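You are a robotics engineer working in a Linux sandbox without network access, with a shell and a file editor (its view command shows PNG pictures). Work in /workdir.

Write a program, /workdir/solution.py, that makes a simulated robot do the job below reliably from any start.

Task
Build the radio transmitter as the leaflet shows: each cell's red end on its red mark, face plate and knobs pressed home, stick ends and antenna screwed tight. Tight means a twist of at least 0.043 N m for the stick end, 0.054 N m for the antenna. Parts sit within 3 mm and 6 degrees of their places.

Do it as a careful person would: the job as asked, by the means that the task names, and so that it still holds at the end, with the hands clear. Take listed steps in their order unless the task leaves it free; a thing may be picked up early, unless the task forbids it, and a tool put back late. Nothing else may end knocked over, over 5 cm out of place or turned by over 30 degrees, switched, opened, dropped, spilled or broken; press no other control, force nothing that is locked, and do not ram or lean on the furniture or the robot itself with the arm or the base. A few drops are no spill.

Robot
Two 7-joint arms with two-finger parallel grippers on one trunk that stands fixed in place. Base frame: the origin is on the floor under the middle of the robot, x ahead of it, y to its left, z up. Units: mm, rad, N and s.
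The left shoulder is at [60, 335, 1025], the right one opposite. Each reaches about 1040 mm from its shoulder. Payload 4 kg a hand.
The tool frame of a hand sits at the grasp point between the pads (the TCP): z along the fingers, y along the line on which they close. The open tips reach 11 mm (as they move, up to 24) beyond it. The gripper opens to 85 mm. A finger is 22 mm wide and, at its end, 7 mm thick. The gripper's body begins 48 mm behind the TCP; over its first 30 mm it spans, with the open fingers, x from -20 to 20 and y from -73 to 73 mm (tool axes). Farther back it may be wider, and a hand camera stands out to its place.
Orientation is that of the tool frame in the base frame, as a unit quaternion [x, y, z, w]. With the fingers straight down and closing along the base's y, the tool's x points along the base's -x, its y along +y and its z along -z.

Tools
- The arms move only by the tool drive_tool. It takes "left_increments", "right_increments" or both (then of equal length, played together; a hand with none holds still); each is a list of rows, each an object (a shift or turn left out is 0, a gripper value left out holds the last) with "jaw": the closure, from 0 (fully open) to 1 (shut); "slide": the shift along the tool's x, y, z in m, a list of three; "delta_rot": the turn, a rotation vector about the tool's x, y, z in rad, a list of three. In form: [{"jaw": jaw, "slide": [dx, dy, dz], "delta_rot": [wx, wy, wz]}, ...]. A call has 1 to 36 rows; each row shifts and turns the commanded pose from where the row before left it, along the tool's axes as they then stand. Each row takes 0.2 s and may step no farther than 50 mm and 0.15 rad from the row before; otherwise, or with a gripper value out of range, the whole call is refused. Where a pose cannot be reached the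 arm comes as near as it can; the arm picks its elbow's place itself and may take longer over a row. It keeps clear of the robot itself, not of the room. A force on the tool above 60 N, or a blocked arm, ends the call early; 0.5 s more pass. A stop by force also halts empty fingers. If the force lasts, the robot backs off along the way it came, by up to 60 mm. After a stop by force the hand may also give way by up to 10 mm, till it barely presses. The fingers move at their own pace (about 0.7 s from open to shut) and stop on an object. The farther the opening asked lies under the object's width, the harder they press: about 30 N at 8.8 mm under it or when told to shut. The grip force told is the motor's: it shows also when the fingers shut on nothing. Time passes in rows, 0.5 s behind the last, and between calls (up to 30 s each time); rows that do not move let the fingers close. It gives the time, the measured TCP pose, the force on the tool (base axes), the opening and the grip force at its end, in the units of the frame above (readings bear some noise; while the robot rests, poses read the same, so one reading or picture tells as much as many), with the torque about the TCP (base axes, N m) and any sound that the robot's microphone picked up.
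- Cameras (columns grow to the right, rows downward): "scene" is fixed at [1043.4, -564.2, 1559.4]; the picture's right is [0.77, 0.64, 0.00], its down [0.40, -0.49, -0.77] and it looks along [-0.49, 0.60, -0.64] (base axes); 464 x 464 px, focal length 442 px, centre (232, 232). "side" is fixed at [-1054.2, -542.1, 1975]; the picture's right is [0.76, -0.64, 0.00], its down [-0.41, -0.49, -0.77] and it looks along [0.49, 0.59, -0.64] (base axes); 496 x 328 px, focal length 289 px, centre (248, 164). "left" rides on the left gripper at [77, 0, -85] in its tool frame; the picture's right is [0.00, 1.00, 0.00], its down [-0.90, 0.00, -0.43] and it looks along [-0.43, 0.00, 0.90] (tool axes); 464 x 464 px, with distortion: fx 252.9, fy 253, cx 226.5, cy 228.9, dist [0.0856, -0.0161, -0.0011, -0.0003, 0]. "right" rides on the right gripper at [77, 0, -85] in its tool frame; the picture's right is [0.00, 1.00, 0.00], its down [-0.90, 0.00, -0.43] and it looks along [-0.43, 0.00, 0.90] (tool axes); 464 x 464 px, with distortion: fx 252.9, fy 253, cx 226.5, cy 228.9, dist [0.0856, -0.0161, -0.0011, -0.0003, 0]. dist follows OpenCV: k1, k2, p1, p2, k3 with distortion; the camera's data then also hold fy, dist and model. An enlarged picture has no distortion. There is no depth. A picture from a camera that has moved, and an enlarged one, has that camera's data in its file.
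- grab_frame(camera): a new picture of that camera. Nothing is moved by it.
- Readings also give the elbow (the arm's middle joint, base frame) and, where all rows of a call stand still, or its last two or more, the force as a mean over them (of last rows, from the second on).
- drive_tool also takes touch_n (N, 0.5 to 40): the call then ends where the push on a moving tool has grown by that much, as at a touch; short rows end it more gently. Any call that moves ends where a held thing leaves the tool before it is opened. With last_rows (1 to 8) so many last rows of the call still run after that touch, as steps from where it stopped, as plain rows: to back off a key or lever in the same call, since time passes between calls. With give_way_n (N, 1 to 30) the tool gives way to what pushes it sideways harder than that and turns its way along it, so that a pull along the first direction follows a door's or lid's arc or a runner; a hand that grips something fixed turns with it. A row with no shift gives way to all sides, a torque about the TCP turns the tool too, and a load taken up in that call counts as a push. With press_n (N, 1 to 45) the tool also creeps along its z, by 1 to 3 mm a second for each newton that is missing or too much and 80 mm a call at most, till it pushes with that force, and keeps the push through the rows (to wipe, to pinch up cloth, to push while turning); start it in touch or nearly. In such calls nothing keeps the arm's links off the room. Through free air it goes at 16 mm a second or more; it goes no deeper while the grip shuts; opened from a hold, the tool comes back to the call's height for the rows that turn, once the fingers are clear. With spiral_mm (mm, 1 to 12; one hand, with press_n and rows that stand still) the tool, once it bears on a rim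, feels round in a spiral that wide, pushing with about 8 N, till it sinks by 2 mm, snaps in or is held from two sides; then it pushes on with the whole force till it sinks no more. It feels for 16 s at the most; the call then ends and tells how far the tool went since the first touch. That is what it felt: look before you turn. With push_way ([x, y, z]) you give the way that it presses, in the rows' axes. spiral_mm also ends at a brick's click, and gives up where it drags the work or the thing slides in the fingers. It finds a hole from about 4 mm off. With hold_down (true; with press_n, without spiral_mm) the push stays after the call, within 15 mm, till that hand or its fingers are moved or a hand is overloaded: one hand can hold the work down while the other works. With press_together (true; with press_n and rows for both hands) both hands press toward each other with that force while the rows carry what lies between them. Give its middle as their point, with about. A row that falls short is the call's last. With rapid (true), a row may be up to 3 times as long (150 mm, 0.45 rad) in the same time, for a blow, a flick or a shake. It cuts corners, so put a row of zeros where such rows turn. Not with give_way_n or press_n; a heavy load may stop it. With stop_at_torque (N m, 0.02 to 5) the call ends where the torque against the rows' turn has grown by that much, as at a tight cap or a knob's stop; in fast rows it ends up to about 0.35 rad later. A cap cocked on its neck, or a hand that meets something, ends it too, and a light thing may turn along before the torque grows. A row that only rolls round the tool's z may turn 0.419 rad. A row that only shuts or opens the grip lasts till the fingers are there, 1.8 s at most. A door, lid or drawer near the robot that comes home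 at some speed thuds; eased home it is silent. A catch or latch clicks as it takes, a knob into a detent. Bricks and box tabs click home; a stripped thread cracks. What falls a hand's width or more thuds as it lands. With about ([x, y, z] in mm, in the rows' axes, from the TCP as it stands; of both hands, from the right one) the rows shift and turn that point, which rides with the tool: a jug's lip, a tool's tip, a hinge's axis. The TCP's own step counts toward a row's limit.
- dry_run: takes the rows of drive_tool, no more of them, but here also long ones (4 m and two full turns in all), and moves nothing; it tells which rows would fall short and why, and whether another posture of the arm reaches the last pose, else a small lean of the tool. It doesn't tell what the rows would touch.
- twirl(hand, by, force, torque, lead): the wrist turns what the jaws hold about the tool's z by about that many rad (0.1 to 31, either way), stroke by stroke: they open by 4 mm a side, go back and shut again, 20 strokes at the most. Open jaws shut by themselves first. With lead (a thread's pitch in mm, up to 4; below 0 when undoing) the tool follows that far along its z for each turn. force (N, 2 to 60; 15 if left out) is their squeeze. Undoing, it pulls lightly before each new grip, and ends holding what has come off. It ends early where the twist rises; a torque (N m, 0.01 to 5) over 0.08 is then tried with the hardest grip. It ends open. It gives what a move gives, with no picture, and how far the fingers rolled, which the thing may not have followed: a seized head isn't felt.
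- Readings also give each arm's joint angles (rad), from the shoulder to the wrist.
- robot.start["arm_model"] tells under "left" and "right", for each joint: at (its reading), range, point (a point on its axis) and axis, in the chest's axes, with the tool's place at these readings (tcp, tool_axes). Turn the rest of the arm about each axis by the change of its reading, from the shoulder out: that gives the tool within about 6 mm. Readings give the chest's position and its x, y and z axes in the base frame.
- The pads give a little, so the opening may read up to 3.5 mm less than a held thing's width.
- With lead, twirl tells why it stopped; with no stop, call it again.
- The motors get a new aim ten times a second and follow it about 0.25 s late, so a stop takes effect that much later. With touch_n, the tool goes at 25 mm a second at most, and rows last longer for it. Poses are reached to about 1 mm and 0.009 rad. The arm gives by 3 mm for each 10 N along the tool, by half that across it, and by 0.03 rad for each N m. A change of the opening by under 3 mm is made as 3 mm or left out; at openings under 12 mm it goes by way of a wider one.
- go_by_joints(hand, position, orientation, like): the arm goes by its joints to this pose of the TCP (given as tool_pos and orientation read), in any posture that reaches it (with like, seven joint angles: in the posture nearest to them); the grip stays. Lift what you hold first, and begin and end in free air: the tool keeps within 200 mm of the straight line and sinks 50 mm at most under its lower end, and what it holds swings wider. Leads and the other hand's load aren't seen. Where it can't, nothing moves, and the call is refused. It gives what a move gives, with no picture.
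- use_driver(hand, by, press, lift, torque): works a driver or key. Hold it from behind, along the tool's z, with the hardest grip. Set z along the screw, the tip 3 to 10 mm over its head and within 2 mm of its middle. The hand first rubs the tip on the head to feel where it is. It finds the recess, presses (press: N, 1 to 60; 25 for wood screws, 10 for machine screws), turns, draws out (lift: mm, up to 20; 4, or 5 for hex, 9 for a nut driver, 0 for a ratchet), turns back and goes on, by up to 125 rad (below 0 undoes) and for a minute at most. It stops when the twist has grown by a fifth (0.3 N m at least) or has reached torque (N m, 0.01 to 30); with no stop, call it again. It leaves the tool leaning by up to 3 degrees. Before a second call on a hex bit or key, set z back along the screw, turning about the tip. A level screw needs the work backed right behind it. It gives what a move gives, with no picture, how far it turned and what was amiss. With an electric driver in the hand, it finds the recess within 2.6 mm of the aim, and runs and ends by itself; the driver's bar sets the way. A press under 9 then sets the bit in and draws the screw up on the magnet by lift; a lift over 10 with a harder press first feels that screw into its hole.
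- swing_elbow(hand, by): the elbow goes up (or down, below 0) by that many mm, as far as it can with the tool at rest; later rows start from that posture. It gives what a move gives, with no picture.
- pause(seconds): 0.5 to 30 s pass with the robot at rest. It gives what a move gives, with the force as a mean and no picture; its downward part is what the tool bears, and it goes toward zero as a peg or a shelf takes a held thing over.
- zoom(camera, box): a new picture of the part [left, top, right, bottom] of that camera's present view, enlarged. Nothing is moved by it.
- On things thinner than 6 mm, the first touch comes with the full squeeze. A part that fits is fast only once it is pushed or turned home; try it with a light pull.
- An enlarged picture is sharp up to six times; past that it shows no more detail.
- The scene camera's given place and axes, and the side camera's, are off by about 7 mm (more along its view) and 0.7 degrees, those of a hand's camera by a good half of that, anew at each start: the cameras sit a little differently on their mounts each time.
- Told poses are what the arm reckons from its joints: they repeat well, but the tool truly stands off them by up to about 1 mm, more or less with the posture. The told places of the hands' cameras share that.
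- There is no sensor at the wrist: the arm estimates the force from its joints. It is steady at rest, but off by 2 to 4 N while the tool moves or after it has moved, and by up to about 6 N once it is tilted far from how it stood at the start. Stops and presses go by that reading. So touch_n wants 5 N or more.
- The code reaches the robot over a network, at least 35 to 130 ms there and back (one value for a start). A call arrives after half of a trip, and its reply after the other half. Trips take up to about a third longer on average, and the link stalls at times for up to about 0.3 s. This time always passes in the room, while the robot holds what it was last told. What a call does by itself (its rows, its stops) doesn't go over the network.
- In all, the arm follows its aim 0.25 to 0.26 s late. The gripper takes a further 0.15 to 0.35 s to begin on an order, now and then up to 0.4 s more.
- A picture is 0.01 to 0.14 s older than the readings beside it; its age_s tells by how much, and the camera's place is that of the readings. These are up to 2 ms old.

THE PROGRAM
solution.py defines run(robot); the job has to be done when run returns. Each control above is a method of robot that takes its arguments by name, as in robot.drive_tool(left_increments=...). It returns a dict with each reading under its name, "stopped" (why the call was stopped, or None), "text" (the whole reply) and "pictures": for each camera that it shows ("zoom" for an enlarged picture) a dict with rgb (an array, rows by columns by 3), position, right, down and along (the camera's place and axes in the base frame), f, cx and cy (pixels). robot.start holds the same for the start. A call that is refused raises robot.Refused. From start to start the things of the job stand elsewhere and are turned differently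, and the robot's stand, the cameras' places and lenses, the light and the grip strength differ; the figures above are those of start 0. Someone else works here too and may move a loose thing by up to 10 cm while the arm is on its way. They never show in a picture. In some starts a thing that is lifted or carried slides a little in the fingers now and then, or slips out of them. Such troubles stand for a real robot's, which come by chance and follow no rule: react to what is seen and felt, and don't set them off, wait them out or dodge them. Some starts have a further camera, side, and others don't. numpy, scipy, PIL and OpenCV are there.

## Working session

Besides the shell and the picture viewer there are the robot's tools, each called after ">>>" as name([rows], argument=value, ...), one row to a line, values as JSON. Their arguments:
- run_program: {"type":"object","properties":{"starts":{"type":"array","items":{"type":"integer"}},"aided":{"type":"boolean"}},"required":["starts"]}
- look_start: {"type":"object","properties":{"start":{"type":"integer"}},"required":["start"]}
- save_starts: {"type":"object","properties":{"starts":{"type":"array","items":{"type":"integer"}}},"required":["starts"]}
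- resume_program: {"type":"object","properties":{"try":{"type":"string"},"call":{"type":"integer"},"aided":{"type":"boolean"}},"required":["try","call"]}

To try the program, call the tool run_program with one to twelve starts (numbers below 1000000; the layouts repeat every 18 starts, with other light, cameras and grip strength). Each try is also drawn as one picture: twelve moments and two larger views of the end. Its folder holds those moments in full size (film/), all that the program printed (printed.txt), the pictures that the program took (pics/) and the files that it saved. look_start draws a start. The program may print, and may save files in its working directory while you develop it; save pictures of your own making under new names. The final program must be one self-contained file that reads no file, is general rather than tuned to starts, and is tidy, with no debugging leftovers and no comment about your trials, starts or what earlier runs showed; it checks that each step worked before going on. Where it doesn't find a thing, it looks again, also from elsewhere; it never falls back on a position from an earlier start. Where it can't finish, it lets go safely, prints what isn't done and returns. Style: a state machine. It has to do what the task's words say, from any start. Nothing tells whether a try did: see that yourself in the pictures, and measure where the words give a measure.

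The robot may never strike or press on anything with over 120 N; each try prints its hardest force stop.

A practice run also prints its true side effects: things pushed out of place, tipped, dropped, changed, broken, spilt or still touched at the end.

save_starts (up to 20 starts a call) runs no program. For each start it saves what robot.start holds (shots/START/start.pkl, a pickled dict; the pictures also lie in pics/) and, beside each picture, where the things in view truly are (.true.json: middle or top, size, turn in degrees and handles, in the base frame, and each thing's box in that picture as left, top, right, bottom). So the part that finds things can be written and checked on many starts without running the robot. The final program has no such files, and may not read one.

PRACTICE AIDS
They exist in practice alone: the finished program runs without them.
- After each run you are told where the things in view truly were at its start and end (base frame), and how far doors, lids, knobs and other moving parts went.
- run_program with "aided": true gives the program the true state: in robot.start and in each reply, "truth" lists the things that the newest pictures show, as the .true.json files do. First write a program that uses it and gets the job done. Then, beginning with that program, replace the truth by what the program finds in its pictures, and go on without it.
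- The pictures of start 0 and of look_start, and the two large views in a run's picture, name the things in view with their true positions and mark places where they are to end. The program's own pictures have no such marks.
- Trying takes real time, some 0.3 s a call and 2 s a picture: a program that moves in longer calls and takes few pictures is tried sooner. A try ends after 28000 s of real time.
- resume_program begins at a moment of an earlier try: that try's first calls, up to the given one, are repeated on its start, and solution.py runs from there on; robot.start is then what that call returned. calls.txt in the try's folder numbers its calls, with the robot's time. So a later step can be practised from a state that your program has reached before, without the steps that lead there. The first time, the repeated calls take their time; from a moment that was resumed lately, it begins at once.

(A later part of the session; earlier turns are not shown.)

View /workdir/v/a.png

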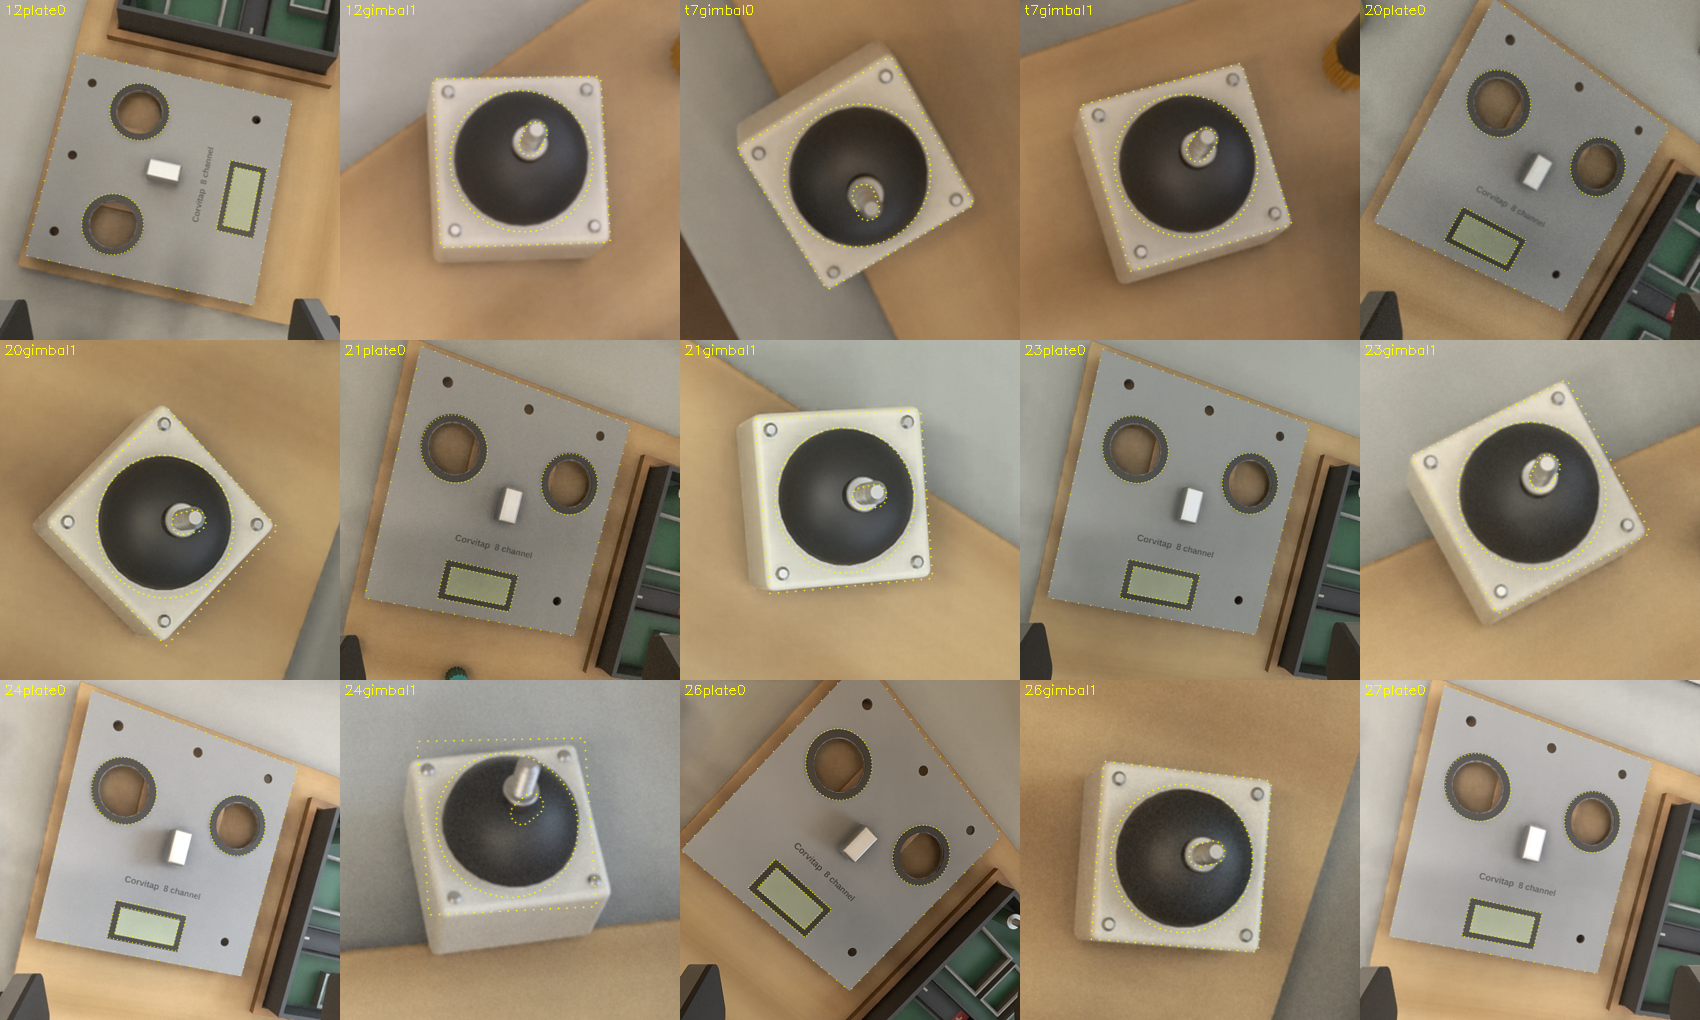

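```bash
cd /workdir; ls -la . src dev; cat src/a_base.py src/b_view.py
```

```text
.:
total 40
drwxr-xr-x  9 agent agent 4096 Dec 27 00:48 .
drwxr-xr-x 22 root  root  4096 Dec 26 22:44 ..
drwxr-xr-x  3 agent agent 4096 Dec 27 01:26 dev
drwxr-xr-x  2 agent agent 4096 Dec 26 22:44 pics
drwxr-xr-x 30 agent agent 4096 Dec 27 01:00 runs
drwxr-xr-x 20 agent agent 4096 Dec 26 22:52 shots
-rw-r--r--  1 agent agent 3723 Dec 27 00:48 solution.py
drwxr-xr-x  2 agent agent 4096 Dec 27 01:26 src
drwxr-xr-x  3 agent agent 4096 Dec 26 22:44 start0
drwxr-xr-x  2 agent agent 4096 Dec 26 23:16 v

dev:
total 124
drwxr-xr-x 3 agent agent 4096 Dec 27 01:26 .
drwxr-xr-x 9 agent agent 4096 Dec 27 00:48 ..
drwxr-xr-x 2 agent agent 4096 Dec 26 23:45 __pycache__
-rw-r--r-- 1 agent agent 6158 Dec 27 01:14 ba1.py
-rw-r--r-- 1 agent agent 3193 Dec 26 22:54 base.py
-rw-r--r-- 1 agent agent 3723 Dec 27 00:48 collect.py
-rw-r--r-- 1 agent agent 6011 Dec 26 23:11 dv.py
-rw-r--r-- 1 agent agent 2407 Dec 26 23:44 ex.py
-rw-r--r-- 1 agent agent 1994 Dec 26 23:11 geo1.py
-rw-r--r-- 1 agent agent 2177 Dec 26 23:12 geo2.py
-rw-r--r-- 1 agent agent 3596 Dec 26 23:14 geo3.py
-rw-r--r-- 1 agent agent 1609 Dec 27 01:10 h.py
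-rw-r--r-- 1 agent agent 2788 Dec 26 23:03 kin.py
-rw-r--r-- 1 agent agent  484 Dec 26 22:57 mont.py
-rw-r--r-- 1 agent agent  808 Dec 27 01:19 p1.pkl
-rw-r--r-- 1 agent agent 3716 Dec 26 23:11 p_case.pkl
-rw-r--r-- 1 agent agent 4275 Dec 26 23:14 p_case2.pkl
-rw-r--r-- 1 agent agent 7272 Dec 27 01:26 poses.pkl
-rw-r--r-- 1 agent agent  819 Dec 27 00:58 sheet.py
-rw-r--r-- 1 agent agent  593 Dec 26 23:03 t1.py
-rw-r--r-- 1 agent agent  951 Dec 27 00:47 t2.py
-rw-r--r-- 1 agent agent  384 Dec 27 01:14 t3.py
-rw-r--r-- 1 agent agent 1651 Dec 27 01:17 t4.py
-rw-r--r-- 1 agent agent 1627 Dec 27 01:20 t5.py
-rw-r--r-- 1 agent agent 1692 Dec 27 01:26 t6.py
-rw-r--r-- 1 agent agent 4733 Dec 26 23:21 xarm.py

src:
total 52
drwxr-xr-x 2 agent agent  4096 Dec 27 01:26 .
drwxr-xr-x 9 agent agent  4096 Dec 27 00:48 ..
-rw-r--r-- 1 agent agent  3325 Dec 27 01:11 a_base.py
-rw-r--r-- 1 agent agent 11228 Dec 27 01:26 b_view.py
-rw-r--r-- 1 agent agent  7571 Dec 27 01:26 c_product.py
-rw-r--r-- 1 agent agent  9516 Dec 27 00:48 d_arm.py
-rw-r--r-- 1 agent agent  7222 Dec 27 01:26 e_bench.py
"""Builds the radio transmitter with a two-armed robot.

Lengths are in mm. A pose is a 4x4 matrix. The frame of a part has its origin in the middle of the
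face that is lowest once it is fitted (a cell: its minus end), with z pointing into the part.
"""
from dataclasses import dataclass, field
from itertools import product

import cv2
import numpy as np
from numpy.linalg import inv, norm
from scipy.ndimage import gaussian_filter1d, map_coordinates
from scipy.spatial.transform import Rotation

X, Y, Z = np.eye(3)


class Setback(Exception):
    """A step did not go as planned and has to be taken up again."""


# ---------------------------------------------------------------- geometry

def frame(rotation, position):
    pose = np.eye(4)
    pose[:3, :3], pose[:3, 3] = rotation, position
    return pose


def shift(*offset):
    return frame(np.eye(3), np.ravel(offset))


def spin(axis, degrees):
    return frame(cv2.Rodrigues(np.radians(degrees) * np.asarray(axis, float))[0], 0)


def nudge(vector):
    """The pose of a shift (mm) followed by a rotation vector (degrees)."""
    return frame(spin(vector[3:], 1)[:3, :3], vector[:3])


def about(point, motion):
    return shift(point) @ motion @ shift(-np.asarray(point, float))


def moved(pose, points):
    return points @ np.swapaxes(pose[..., :3, :3], -1, -2) + pose[..., None, :3, 3]


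def at(pose, point):
    return pose[..., :3, :3] @ np.asarray(point, float) + pose[..., :3, 3]


def unit(vector):
    return vector / np.maximum(norm(vector, axis=-1, keepdims=True), 1e-9)


def turn_of(pose):
    return Rotation.from_matrix(pose[:3, :3]).as_rotvec()


def angle_between(a, b):
    return np.degrees(np.arccos(np.clip((unit(a) * unit(b)).sum(-1), -1, 1)))


def swing(a, b):
    """The shortest rotation that takes the direction a to b."""
    axis = np.cross(a, b)
    return spin(unit(axis if norm(axis) > 1e-6 else np.cross(a, [0.6, 0.8, 0.01])), angle_between(a, b))


def blend(a, b, share):
    step = inv(a) @ b
    return a @ nudge(share * np.r_[step[:3, 3], np.degrees(turn_of(step))])


def line(a, b, stride=40.0, turn=0.13):
    """Poses from a (left out) to b, at most a stride and a turn (rad) apart."""
    step = inv(a) @ b
    count = int(np.ceil(max(norm(step[:3, 3]) / stride, norm(turn_of(step)) / turn, 1)))
    return [blend(a, b, (i + 1) / count) for i in range(count)]


def wrapped(angle):
    return (angle + np.pi) % (2 * np.pi) - np.pi


def block(x, y, z, spacing):
    """Points on the skin of a box that is given by its three ranges."""
    axes = [np.linspace(low, high, int(np.ceil(abs(high - low) / spacing)) + 1) for low, high in (x, y, z)]
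    points = np.array(list(product(*axes)))
    return points[np.isclose(points[:, :, None], [x, y, z]).any((1, 2))]


def corners(x, y, z):
    return np.array(list(product(x, y, z)), float)


def oblong(half_x, half_y, z, centre=(0, 0)):
    return np.c_[centre + np.array([[1, 1], [-1, 1], [-1, -1], [1, -1]]) * [half_x, half_y], np.full(4, z)]


def ring(radius, z, count=24, centre=(0, 0)):
    angles = np.arange(count) * 2 * np.pi / count
    return np.c_[centre[0] + radius * np.cos(angles), centre[1] + radius * np.sin(angles), np.full(count, z)]


def lathe(*profile, centre=(0, 0)):
    return np.vstack([ring(radius, z, 36, centre) for radius, z in profile])


# ---------------------------------------------------------------- pictures

PIXELS = 464
WOOD = np.array([1.265, 1.0, 0.72])
# weights of red, green and blue; an edge of the shade 'either' may rise or fall
SHADES = {'pale': (0, 0, 1), 'dark': (-1, 0, 0), 'either': (0.6, 0.4, 0)}
# hue and its tolerance (degrees), least saturation
COLOURS = {'red': (-2, 17, 0.36), 'orange': (17, 8, 0.5), 'yellow': (47, 13, 0.6), 'green': (125, 40, 0.25),
           'teal': (183, 32, 0.2), 'blue': (227, 25, 0.33)}


def camera_pose(picture):
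    u, _, vt = np.linalg.svd(np.c_[picture['right'], picture['down'], picture['along']])
    return frame(u @ vt, picture['position'])


def ramp(values, middle, half):
    return np.clip(0.5 + (values - middle) / (2 * half), 0, 1)


class View:
    """A picture of a hand's camera."""

    def __init__(self, arm, picture):
        self.arm, self.width = arm, arm.width
        self.tool = camera_pose(picture) @ inv(arm.told_mount)
        self.rgb = picture['rgb'].astype(np.float32)
        self.f, self.centre = picture['f'], np.array([picture['cx'], picture['cy']]) - 0.5
        self.maps, self.hands = {}, {}

    @property
    def camera(self):
        return self.tool @ self.arm.mount

    def pixels(self, local):
        return self.f * local[..., :2] / np.maximum(local[..., 2:], 1) + self.centre

    def project(self, points):
        return self.pixels(moved(inv(self.camera), points))

    def ground(self, pixel, height):
        """The point at this height that the pixel shows."""
        ray, eye = self.camera[:3, :3] @ np.r_[(pixel - self.centre) / self.f, 1], self.camera[:3, 3]
        return eye + ray * (height - eye[2]) / ray[2]

    def map(self, name):
        """How much each pixel looks like this: a shade, a colour, or black."""
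        if name not in self.maps:
            rgb = cv2.GaussianBlur(self.rgb, (0, 0), 0.7) * self.arm.balance
            if name in SHADES:
                self.maps[name] = rgb @ np.float32(SHADES[name])
            elif name == 'black':
                self.maps[name] = ramp(-rgb.max(2), -0.5, 0.15)
            else:
                hue, saturation, value = cv2.split(cv2.cvtColor(rgb.astype(np.float32), cv2.COLOR_RGB2HSV))
                middle, spread, least = COLOURS[name]
                self.maps[name] = ramp(value, 0.2, 0.08) * ramp(saturation, least, 0.12) \
                    * ramp(-abs((hue - middle + 180) % 360 - 180), -spread, 0.4 * spread)
        return self.maps[name]

    def read(self, image, pixels):
        return map_coordinates(image, [pixels[..., 1], pixels[..., 0]], order=1, cval=np.nan)

    def stencil(self, solids, margin=0):
        """The pixels that these convex solids (in the camera's frame) cover."""
        mask = np.zeros((PIXELS, PIXELS), np.uint8)
        for solid in solids:
            hull = cv2.convexHull(np.clip(self.pixels(solid) * 8, -3e4, 3e4).astype(np.int32))
            cv2.fillConvexPoly(mask, hull, 1, shift=3)
        return cv2.dilate(mask, np.ones((2 * margin + 1,) * 2, np.uint8)).astype(np.float32)

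    def hand(self, held=False):
        """The pixels that the hand hides; of a held thing, the fingers' inner faces hide nothing."""
        if held not in self.hands:
            tip, half = tip_length(self.width) - 3.5, self.width / 2
            solids = [corners((10 if held else -11, 11), (half, half + 7), (tip - 35, tip)),
                      corners((-8, 8), (half + 7, half + 13), (tip - 40, tip - 8)),
                      corners((-18, 18), (half + 1, half + 16), (-70, tip - 44))]
            solids += [solid * [1, -1, 1] for solid in solids] + [corners((-36, 36), (-45, 45), (-95, -64))]
            self.hands[held] = self.stencil([moved(inv(self.arm.mount), solid) for solid in solids], 2)
        return self.hands[held]

    def edges(self, name, pixels, normals, reach):
        """Where the map drops most along each normal, and whether that is a clear edge."""
        steps = np.arange(-int(reach) - 4, int(reach) + 5)
        profiles = self.read(self.map(name), pixels[:, None] + steps[:, None] * normals[:, None])
        drops = np.nan_to_num(-gaussian_filter1d(profiles, 1.0, axis=1, order=1))
        drops = abs(drops) if name == 'either' else drops
        peaks = (drops[:, 1:-1] >= drops[:, :-2]) & (drops[:, 1:-1] >= drops[:, 2:]) & (abs(steps[1:-1]) <= reach)
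        scores = peaks * drops[:, 1:-1] * np.exp(-(steps[1:-1] / reach) ** 2)
        best, rows = scores.argmax(1) + 1, np.arange(len(pixels))
        before, peak, after = (drops[rows, best + i] for i in (-1, 0, 1))
        offsets = steps[best] + 0.5 * (before - after) / np.minimum(before - 2 * peak + after, -1e-6)
        clear = (scores.max(1) > 0) & (peak > (0.015 if name in SHADES else 0.06))
        return pixels + offsets[:, None] * normals, clear


# ---------------------------------------------------------------- fitting models to pictures

@dataclass
class Outline:
    """A convex solid, or a flat patch that faces one way, and the map that is high inside of it."""
    points: np.ndarray
    look: str
    facing: np.ndarray = None
    keep: object = lambda points: np.ones(len(points), bool)


def stations(loop, count):
    """Evenly spaced places along a closed loop: the side that each lies on, and how far along it."""
    arc = np.r_[0, np.cumsum(norm(np.roll(loop, -1, 0) - loop, axis=1))]
    places = np.interp((np.arange(count) + 0.5) * arc[-1] / count, arc, np.arange(len(arc)))
    return places.astype(int), places[:, None] % 1


def trace(view, outlines, to_camera, hidden):
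    """Points along the outlines where the view shows them, with their outward normals in the picture.

    A solid hides the outlines that are listed before it, and the solids of its own look.
    """
    eye, traces = inv(to_camera)[:3, 3], []
    masks = [None if o.facing is not None or len(outlines) == 1 else view.stencil([moved(to_camera, o.points)], 1)
             for o in outlines]
    for i, outline in enumerate(outlines):
        if outline.facing is not None and unit(eye - outline.points.mean(0)) @ outline.facing < 0.3:
            continue
        pixels = view.pixels(moved(to_camera, outline.points))
        order = cv2.convexHull(pixels.astype(np.float32), returnPoints=False)[:, 0]
        sides, shares = stations(pixels[order], int(np.clip(np.ptp(pixels, axis=0).sum() / 3, 16, 80)))
        first, second = order[sides], np.roll(order, -1)[sides]
        points = outline.points[first] * (1 - shares) + outline.points[second] * shares
        normals = unit(pixels[second] - pixels[first]) @ [[0, -1], [1, 0]]
        pixels = view.pixels(moved(to_camera, points))
        shown = (view.read(hidden, pixels) < 0.5) & outline.keep(points)
        for j, mask in enumerate(masks):
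            if mask is not None and j != i and (j > i or (outlines[j].look == outline.look and masks[i] is not None)):
                shown &= view.read(mask, pixels) < 0.5
        if shown.any():
            traces.append((outline.look, points[shown], pixels[shown], normals[shown]))
    return traces


def align(sights, spread, reaches):
    """Finds the parameters that lay the outlines on the pictures' edges.

    A sight is a view, its outlines, a function from the parameters to their pose before the camera,
    and a mask of hidden pixels. The parameters are expected within their spread of zero.
    Gives the parameters, and for each sight the share of its outlines that lies on an edge.
    """
    x, spread = np.zeros(len(spread)), np.maximum(spread, 1e-4)
    for reach in reaches:
        found = []
        for view, outlines, place, hidden in sights:
            traces = trace(view, outlines, place(x), hidden)
            if not traces:
                continue
            points, normals = (np.vstack([t[i] for t in traces]) for i in (1, 3))
            scale = view.f / max(moved(place(x), points)[:, 2].mean(), 30)
            edges = [view.edges(look, pixels, ways, max(reach * scale, 2)) for look, _, pixels, ways in traces]
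            found.append((view, place, points, normals / scale, *map(np.concatenate, zip(*edges)), max(0.2, 0.4 / scale)))
        if not found:
            return x, 0.0

        def misses(y):
            return np.concatenate([((view.pixels(moved(place(y), points)) - edges) * normals).sum(1)
                                   for view, place, points, normals, edges, _, _ in found])

        clear = np.concatenate([f[5] for f in found])
        noise = np.concatenate([np.full(len(f[5]), f[6]) for f in found])
        miss = misses(x)
        slopes = np.stack([(misses(x + 0.01 * e) - miss) / 0.01 for e in np.eye(len(x))], 1)
        step = np.zeros(len(x))
        for _ in range(5):
            weights = 0.25 * clear / noise ** 2 / (1 + ((miss + slopes @ step) / np.maximum(reach / 4, noise)) ** 2)
            step = -np.linalg.solve(slopes.T * weights @ slopes + np.diag(spread ** -2.0),
                                    slopes.T * weights @ miss + x / spread ** 2)
        x = x + step
    return x, np.mean(clear & (abs(miss + slopes @ step) < 2.5 * noise))


def fit(views, outlines, pose, spread, reaches=(3, 2, 1, 0.7), axes=np.eye(4), held=False):
    """The pose near the given one that the views show, and how well it fits (0 to 1).

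    The spread is that of the shifts along and the turns (degrees) about the axes, at the model's middle.
    """
    pivot = frame(axes[:3, :3], at(pose, np.vstack([o.points for o in outlines]).mean(0)))
    rest = inv(pivot) @ pose
    sights = [(view, outlines, lambda x, base=inv(view.camera) @ pivot: base @ nudge(x) @ rest, view.hand(held))
              for view in views]
    x, support = align(sights, spread, reaches)
    return pivot @ nudge(x) @ rest, support


def agreement(view, patches, to_camera, blur):
    """For many poses of flat patches before the camera: how well each follows the picture's edges."""
    scores = np.zeros(len(to_camera))
    blur = max(blur * view.f / np.median(to_camera[:, 2, 3]), 1)
    for patch in patches:
        slope = np.dstack(np.gradient(cv2.GaussianBlur(view.map(patch.look), (0, 0), blur))[::-1]) * blur
        slope = np.pad(slope / (norm(slope, axis=2, keepdims=True) + 0.03), ((1, 1), (1, 1), (0, 0)))
        sides, shares = stations(patch.points, 16)
        alongs = (np.roll(patch.points, -1, 0) - patch.points)[sides]
        points = patch.points[sides] + shares * alongs
        for point, along in zip(points[patch.keep(points)], alongs[patch.keep(points)]):
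            here, ahead = view.pixels(at(to_camera, point)), view.pixels(at(to_camera, point + unit(along)))
            column, row = np.clip(here + 1.5, 0, PIXELS + 1).astype(int).T
            score = (slope[row, column] * (unit(ahead - here) @ [[0, -1], [1, 0]])).sum(1)
            scores += abs(score) if patch.look == 'either' else score
    return scores


def scatter(pose, xs, ys, zs, turns):
    """The pose, shifted along the base's axes and turned about the vertical in every combination."""
    poses = np.repeat([about(pose[:3, 3], spin(Z, turn)) @ pose for turn in turns], len(xs) * len(ys) * len(zs), 0)
    poses[:, :3, 3] += np.tile(corners(xs, ys, zs), (len(turns), 1))
    return poses
```

```bash
cd /workdir; cat src/c_product.py src/d_arm.py
```

```text
# ---------------------------------------------------------------- the product

UPRIGHT, LYING, FLIPPED = np.eye(4), spin(Y, 90), spin(Y, 180)
ROUND = 24


@dataclass(eq=False)
class Kind:
    name: str
    colour: str             # that of its first solid
    solids: list            # convex point sets
    outlines: list
    widths: tuple           # along x, y, z; 0 where it is not to be gripped
    hold: float             # height of the point that the pads close on
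    turns: int              # how many turns about z give the same thing
    entry: float            # how far it sinks into its seat
    rests: tuple = (UPRIGHT, LYING)
    twins: tuple = ()       # turns that leave its silhouette about the same
    mark: Outline = None    # what tells the twins apart
    fastening: str = 'set'
    drop: float = 0.0       # how far over its seat the fingers have to let it go
    thread: tuple = None    # turns to go, pitch
    flutes: tuple = None    # count, radius, lowest and highest z

    def __post_init__(self):
        self.points = np.vstack(self.solids)
        self.middle = (self.points.min(0) + self.points.max(0)) / 2
        self.skin = block(*zip(self.points.min(0), self.points.max(0)), 9)


@dataclass(eq=False)
class Thing:
    kind: Kind
    pose: np.ndarray
    fitted: bool = False

    @property
    def middle(self):
        return at(self.pose, self.kind.middle)

    @property
    def solids(self):
        return [moved(self.pose, solid) for solid in self.kind.solids]


def module(name, colour, half, height, face, long_axis):
    body = corners((-half[0], half[0]), (-half[1], half[1]), (0, height))
    return Kind(name, colour, [body], [Outline(body, colour)], (2 * half[0], 2 * half[1], height), height - 4, 2, 10,
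                rests=(UPRIGHT, swing(long_axis, Z)), twins=tuple(spin(long_axis, turn) for turn in (90, 180, 270)),
                mark=Outline(oblong(*face, height), 'either', Z))


def knob(name, colour, radius, height):
    body = lathe((radius, 0), (radius, height))
    return Kind(name, colour, [body], [Outline(body, colour)], (2 * radius, 2 * radius, height), 10, ROUND, 9.5,
                twins=(FLIPPED,), mark=Outline(ring(3.2, 0), 'either', -Z), fastening='press')


def make_gimbal():
    dome = lathe((17.5, 27), (16, 31), (12, 35), (5, 38))
    body, stud = corners((-21, 21), (-21, 21), (0, 27)), lathe((2.5, 42), (2.5, 53))
    outlines = [Outline(oblong(20.7, 20.7, 27), 'pale', Z), Outline(dome, 'dark'), Outline(stud, 'either')]
    return Kind('stick gimbal', 'black', [dome, body, stud], outlines, (42, 42, 0), 20, 4, 10)


def make_cell():
    green, red = lathe((9, 0), (9, 53)), lathe((9, 53), (9, 64))
    outlines = [Outline(green, 'green', keep=lambda p: p[:, 2] < 52), Outline(red, 'red', keep=lambda p: p[:, 2] > 54)]
    return Kind('cell', 'green', [green, red], outlines, (18, 18, 0), 32.5, ROUND, 11,
                rests=(LYING,), twins=(FLIPPED,), drop=5)


def make_plate():
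    sheet, handle = corners((-90, 90), (-85, 85), (0, 3)), corners((-8.3, 15.7), (-7, 7), (3, 21))
    outlines = [Outline(oblong(90, 85, 3), 'either', Z), Outline(oblong(15, 29, 3, (-65, 5)), 'dark', Z),
                Outline(oblong(10.6, 24.2, 3, (-65, 5)), 'pale', Z)]
    outlines += [Outline(ring(24, 3, 48, (30, y)), 'dark', Z) for y in (-47, 47)]
    return Kind('face plate', None, [sheet, handle], outlines, (0, 14, 0), 14, 1, 15, fastening='press')


def make_stick_end():
    body, cap = lathe((6.4, 0), (6.4, 20)), lathe((7.5, 20), (7.5, 24), (6.6, 25))
    return Kind('stick end', 'red', [body, cap], [Outline(body, 'red'), Outline(cap, 'red')], (15, 15, 25), 22, ROUND, 6,
                rests=(UPRIGHT, spin(Y, 87)), twins=(FLIPPED,), mark=Outline(ring(2.8, 0), 'either', -Z),
                fastening='screw', thread=(6, 0.8), flutes=(18, 6.2, 3, 17))


def make_antenna():
    rod, base = lathe((6.5, 12), (6.8, 60), (4, 88)), lathe((7, 0), (7, 12))
    return Kind('antenna', 'black', [rod, base], [Outline(rod, 'dark')], (14, 14, 0), 28, ROUND, 8,
                twins=(FLIPPED,), fastening='screw', thread=(3, 1.0), flutes=(18, 6.8, 2, 10))


RADIO = module('radio module', 'yellow', (20, 11), 21, (14, 8), X)
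DISPLAY = module('display module', 'blue', (13, 27), 26, (11, 25), Y)
MENU_KNOB, TRIM_KNOB = knob('menu knob', 'orange', 13.3, 16), knob('trim knob', 'teal', 7.8, 17)
GIMBAL, CELL, PLATE, STICK_END, ANTENNA = make_gimbal(), make_cell(), make_plate(), make_stick_end(), make_antenna()

# The frame of the case has its origin in the middle of its underside.
POCKETS = [((29.4, 0), 20.6, 11.6), ((30.2, 47), 21.6, 21.6), ((30.2, -47), 21.6, 21.6), ((-65.1, 5), 13.6, 27.6)]
BAYS = [(-21, 40), (-21, -40)]
POSTS = [(-64, -62.1), (73, 62.1), (73, -62.1)]
AERIAL = (74, 0)
FRAMES = [Outline(oblong(x + rim, y + rim, 14, centre), look, Z)
          for centre, x, y in POCKETS for rim, look in ((3.1, 'pale'), (0, 'dark'))]
CASE = [Outline(corners((-90.1, 90.1), (-85.1, 85.1), (0, 32)), 'dark', keep=lambda p: p[:, 2] > 31.7)] \
    + FRAMES + [Outline(ring(7, 30.6, 24, centre), 'pale', Z) for centre in POSTS]


def fence(half_x, half_y, thickness, top, centre=(0, 0)):
    """The tops of four walls round an oblong."""
    x, y, half = half_x + thickness / 2, half_y + thickness / 2, thickness / 2
    return [oblong(half, y + half, top, np.add(centre, (side * x, 0))) for side in (-1, 1)] \
        + [oblong(x + half, half, top, np.add(centre, (0, side * y))) for side in (-1, 1)]


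CASE_TOPS = [oblong(90, 85, 4), *fence(86, 81, 4, 32), ring(5, 36, 12, AERIAL), ring(3, 47, 12, AERIAL)] \
    + [top for centre, x, y in POCKETS for top in fence(x, y, 3, 14, centre)] \
    + [top for centre in BAYS for top in (oblong(10, 34, 10, centre), *fence(9.6, 33.5, 3, 20.5, centre))] \
    + [ring(radius, z, 12, centre) for centre in POSTS for radius, z in ((7, 31), (3, 47))]
BOARD, TABLE = oblong(145, 300, 0, (-20, 0)), -12
BOARD_TOPS = [BOARD, *fence(92, 87, 8, 12)] \
    + [oblong(22, 2.5, 6, (-115, y + side)) for y in (-199, -261) for side in (-12, 12)] \
    + [oblong(80, 6, 12, (25, 205 + side)) for side in (-62, 62)]


def leaflet(red_ends):
    """The seats in the leaflet's order, as kinds and poses in the case."""
    radio, *gimbals, display = (shift(*centre, 4) for centre, _, _ in POCKETS)
    cells = [shift(*bay, 19) @ spin(Z, 90 * end) @ LYING @ shift(0, 0, -32.5) for bay, end in zip(BAYS, red_ends)]
    return [(RADIO, radio), *((GIMBAL, pose) for pose in gimbals), *((CELL, pose) for pose in cells),
            (DISPLAY, display), (PLATE, shift(0, 0, 32)), *((STICK_END, pose @ shift(0, 0, 42)) for pose in gimbals),
            *((kind, shift(*post, 37)) for kind, post in zip((MENU_KNOB, TRIM_KNOB, TRIM_KNOB), POSTS)),
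            (ANTENNA, shift(*AERIAL, 36))]


def finger_patches(width):
    """The light side of each finger's pad holder: its long edges, its front and its rear."""
    front, sideways = tip_length(width) - 4.2, LYING[:3, :3].T
    patches = []
    for side in (-1, 1):
        y = side * (width / 2 + 4.07)
        patches += [Outline(oblong(15, 2.54, 11, (16 - front, y)) @ sideways, 'pale', X,
                            lambda p: abs(p[:, 2] - front + 16) < 14.9),
                    Outline(oblong(0.2, 2.5, 11, (0.2 - front, y - 0.9 * side)) @ sideways, 'either', X,
                            lambda p: p[:, 2] > front - 0.01),
                    Outline(oblong(0.2, 2, 11, (33.7 - front, y)) @ sideways, 'either', X,
                            lambda p: p[:, 2] < front - 33.89)]
    return patches


# ---------------------------------------------------------------- the arms

SWIVEL = np.radians(25)


def tip_length(width):
    """How far the finger tips stand beyond the TCP at this opening."""
    return np.sqrt(57.5 ** 2 - (width / 2 - 5.7) ** 2) - 32.7


def finger_points(width):
    tip, half = tip_length(width), width / 2
    one = np.vstack([block((-11, 11), (half, half + 7), (tip - 20, tip), 5.5),
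                     block((-11, 11), (half + 7, half + 12.5), (tip - 31, tip - 9), 7.5)])
    return np.vstack([one, one * [1, -1, 1]])


def hand_points(width):
    tip, half = tip_length(width), width / 2
    knuckle = block((-16, 16), (half + 10, half + 30), (tip - 55, tip - 36), 16)
    return np.vstack([knuckle, knuckle * [1, -1, 1], block((-18, 18), (-70, 70), (-70, -50), 20),
                      block((-54, -36), (-14, 14), (-120, -76), 20), block((66, 98), (-13, 13), (-105, -77), 17),
                      block((40, 86), (-44, 44), (-150, -122), 25), ring(38, -90, 12), ring(45, -180, 12)])


class Chain:
    """Closed-form inverse kinematics of an arm with a ball shoulder and a ball wrist."""

    def __init__(self, model, chest):
        points, axes = np.array(model['point'], float), np.array(model['axis'], float)
        tool = np.array(model['tool_axes'], float).T
        self.shoulder = np.r_[points[0, :2], points[1, 2]] + chest
        self.upper, self.fore = norm(points[3] - points[1]), norm(points[5] - points[3])
        self.hand = norm(model['tcp'] - points[5])
        for i in range(6, -1, -1):
            back = spin(axes[i], -np.degrees(model['at'][i]))[:3, :3]
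            axes[i + 1:], tool = axes[i + 1:] @ back.T, back @ tool
        self.signs = np.round([axes[i, 1 if i % 2 else 2] for i in range(7)])
        self.tool = np.round(tool)

    @staticmethod
    def euler(m):
        return (np.arctan2(m[..., 1, 2], m[..., 0, 2]), np.arccos(np.clip(m[..., 2, 2], -1, 1)),
                np.arctan2(m[..., 2, 1], -m[..., 2, 0]))

    def posture(self, poses):
        """The joint angles at these poses, and the distance from the shoulder to the wrist."""
        way = poses[..., :3, 3] - self.hand * poses[..., :3, 2] - self.shoulder
        span, way = norm(way, axis=-1, keepdims=True), unit(way)
        up = unit(Z - way * way[..., 2:])
        bend = up * np.cos(SWIVEL) + np.sign(self.shoulder[1]) * np.cross(up, way) * np.sin(SWIVEL)
        reach = np.clip(span, 150, self.upper + self.fore - 0.1)
        along = (self.upper ** 2 - self.fore ** 2 + reach ** 2) / (2 * reach)
        elbow = along * way + np.sqrt(self.upper ** 2 - along ** 2) * bend
        upper, fore, hinge = unit(elbow), unit(reach * way - elbow), np.cross(bend, way)
        q1, q2, q3 = self.euler(np.stack([np.cross(hinge, upper), hinge, upper], -1))
        q5, q6, q7 = self.euler(np.stack([np.cross(hinge, fore), hinge, fore], -2) @ poses[..., :3, :3] @ self.tool.T)
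        flip = abs(q5) > 2.1
        q5, q6, q7 = wrapped(q5 + np.pi * flip), np.where(flip, -q6, q6), wrapped(q7 + np.pi * flip)
        q4 = np.radians(angle_between(upper, fore))
        return np.stack([q1, q2, q3, q4, q5, q6, q7], -1) * self.signs, span[..., 0]

    def strain(self, poses):
        """How awkward these poses are; infinite where they should not be used."""
        joints, span = self.posture(poses)
        q5, q6, q7 = np.moveaxis(abs(joints[..., 4:]), -1, 0)
        spare = self.upper + self.fore - span
        excess = np.stack([(60 - spare) / 45, (400 - span) / 80, (q5 - 1.3) / 0.7, (0.6 - q6) / 0.4,
                           (q6 - 1.6) / 0.3, (q7 - 2.3) / 0.55])
        return np.where(excess.max(0) > 1, np.inf, (np.maximum(excess, 0) ** 2).sum(0))

    def track(self, joints, poses):
        """The wrist's three joints, followed without a break from these angles through the poses."""
        wrists = [joints[4:]]
        for wrist in self.posture(np.array(poses))[0][:, 4:]:
            steps = wrapped(np.array([wrist, wrist * [1, -1, 1] + [np.pi, 0, np.pi]]) - wrists[-1])
            wrists.append(wrists[-1] + steps[abs(steps).sum(1).argmin()])
        return np.array(wrists)


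class Arm:
    def __init__(self, robot, side):
        self.robot, self.side = robot, side
        self.chain = Chain(robot.start['arm_model'][side], robot.start['chest position'])
        self.heard = ''
        self.read(robot.start)
        self.aim = self.pose
        self.told_mount = inv(self.pose) @ camera_pose(robot.start['pictures'][side])
        self.mount = self.told_mount
        outward = np.sign(self.chain.shoulder[1])
        self.rest = shift(self.chain.shoulder + [390, 50 * outward, -25]) @ spin(Z, 150 * outward) @ spin(Y, 180)

    def read(self, reply):
        rotation = Rotation.from_quat(reply[self.side + '_orientation']).as_matrix()
        self.pose = frame(rotation, reply[self.side + '_tool_pos'])
        self.joints = np.array(reply[self.side + '_joint angles'])
        self.width = reply[self.side + '_width']
        self.heard += ' '.join(text for text in reply['text'].split('\n') if text.startswith('heard'))

    def follow(self, steps, **options):
        """Plays poses and openings (numbers) in turn; tells whether a touch or a search ended it."""
        for first in range(0, len(steps), 36):
            rows = []
            for step in steps[first:first + 36]:
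                if np.ndim(step):
                    change, self.aim = inv(self.aim) @ step, step
                    rows.append({'slide': (change[:3, 3] / 1000).tolist(), 'delta_rot': turn_of(change).tolist()})
                else:
                    rows.append({'jaw': float(np.clip(1 - step / 85, 0, 1))})
            try:
                reply = self.robot.drive_tool(**{self.side + '_increments': rows}, **options)
            except self.robot.Refused as refusal:
                self.aim = self.pose
                raise Setback(f'a move was refused: {refusal}')
            self.read(reply)
            short = 'out of reach' in reply['text']
            felt = 'touch_n' in options or 'press_n' in options
            self.aim = blend(self.aim, self.pose, 1 if short or reply['stopped'] or 'press_n' in options else 0.4)
            if short or (reply['stopped'] and not felt):
                raise Setback(f"the {self.side} arm {reply['stopped'] or 'fell short'}")
            if reply['stopped']:
                return True
        return False

    def go(self, goal, stride=40.0, **options):
        return self.follow(line(self.aim, goal, stride), **options)

    def grip(self, width):
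        self.follow([width])

    def press(self, force, steps=None, **options):
        """Pushes straight down with this force, at rest or through the given poses."""
        way = (-Z @ self.aim[:3, :3]).tolist()
        return self.follow(steps or [self.aim] * 5, press_n=force, push_way=way, **options)

    def jump(self, goal):
        """Goes by the joints, into the posture that the plans count on."""
        try:
            reply = self.robot.go_by_joints(
                hand=self.side, position=goal[:3, 3].tolist(), like=self.chain.posture(goal)[0].tolist(),
                orientation=Rotation.from_matrix(goal[:3, :3]).as_quat().tolist())
        except self.robot.Refused as refusal:
            raise Setback(f'a move was refused: {refusal}')
        self.read(reply)
        self.aim = self.pose if reply['stopped'] else goal
        if reply['stopped']:
            raise Setback(f"the {self.side} arm {reply['stopped']}")

    def glide(self, start, goal):
        """A straight path that leaves the wrist in its planned posture, or None."""
        lean = swing(start[:3, 2], goal[:3, 2])
        roll = np.degrees(turn_of(inv(lean @ start) @ goal)[2])
        for turn in (roll, roll - 360 * np.sign(roll)):
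            tilt = turn_of(lean)
            count = int(max(norm(goal[:3, 3] - start[:3, 3]) / 40, (norm(tilt) + abs(np.radians(turn))) / 0.13)) + 1
            path = [frame((spin(tilt, np.degrees(t)) @ start @ spin(Z, turn * t))[:3, :3],
                          (1 - t) * start[:3, 3] + t * goal[:3, 3]) for t in np.arange(1, count + 1) / count]
            wrists = self.chain.track(self.joints, path)
            if (abs(wrists).max(0) < [2.6, 1.98, 2.97]).all() and abs(np.diff(wrists, axis=0)).max() < 0.8 \
                    and abs(wrists[-1] - self.chain.posture(goal)[0][4:]).max() < 0.1:
                return path
        return None

    def picture(self, point=None, size=None):
        """An undistorted picture of the whole view, or of a square of this size round the point."""
        box = [0, 0, PIXELS, PIXELS]
        if point is not None:
            lens = self.robot.start['pictures'][self.side]
            x, y, depth = at(inv(self.pose @ self.mount), point)
            half = np.clip(lens['f'] * size / depth / 2, PIXELS / 12 + 1, PIXELS / 2)
            middle = np.clip(lens['f'] * np.array([x, y]) / depth + [lens['cx'], lens['cy']], half, PIXELS - half)
            box = np.r_[middle - half, middle + half].astype(int).tolist()
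        return View(self, self.robot.zoom(camera=self.side, box=box)['pictures']['zoom'])

    def viewpoints(self, point, direction, distance):
        """The tool poses, one for each roll, at which the camera sees the point along this direction."""
        camera = shift(point - distance * unit(direction)) @ swing(Z, unit(direction))
        return np.array([camera @ spin(Z, roll) @ spin(X, -8) @ inv(self.mount) for roll in range(0, 360, 15)])
```

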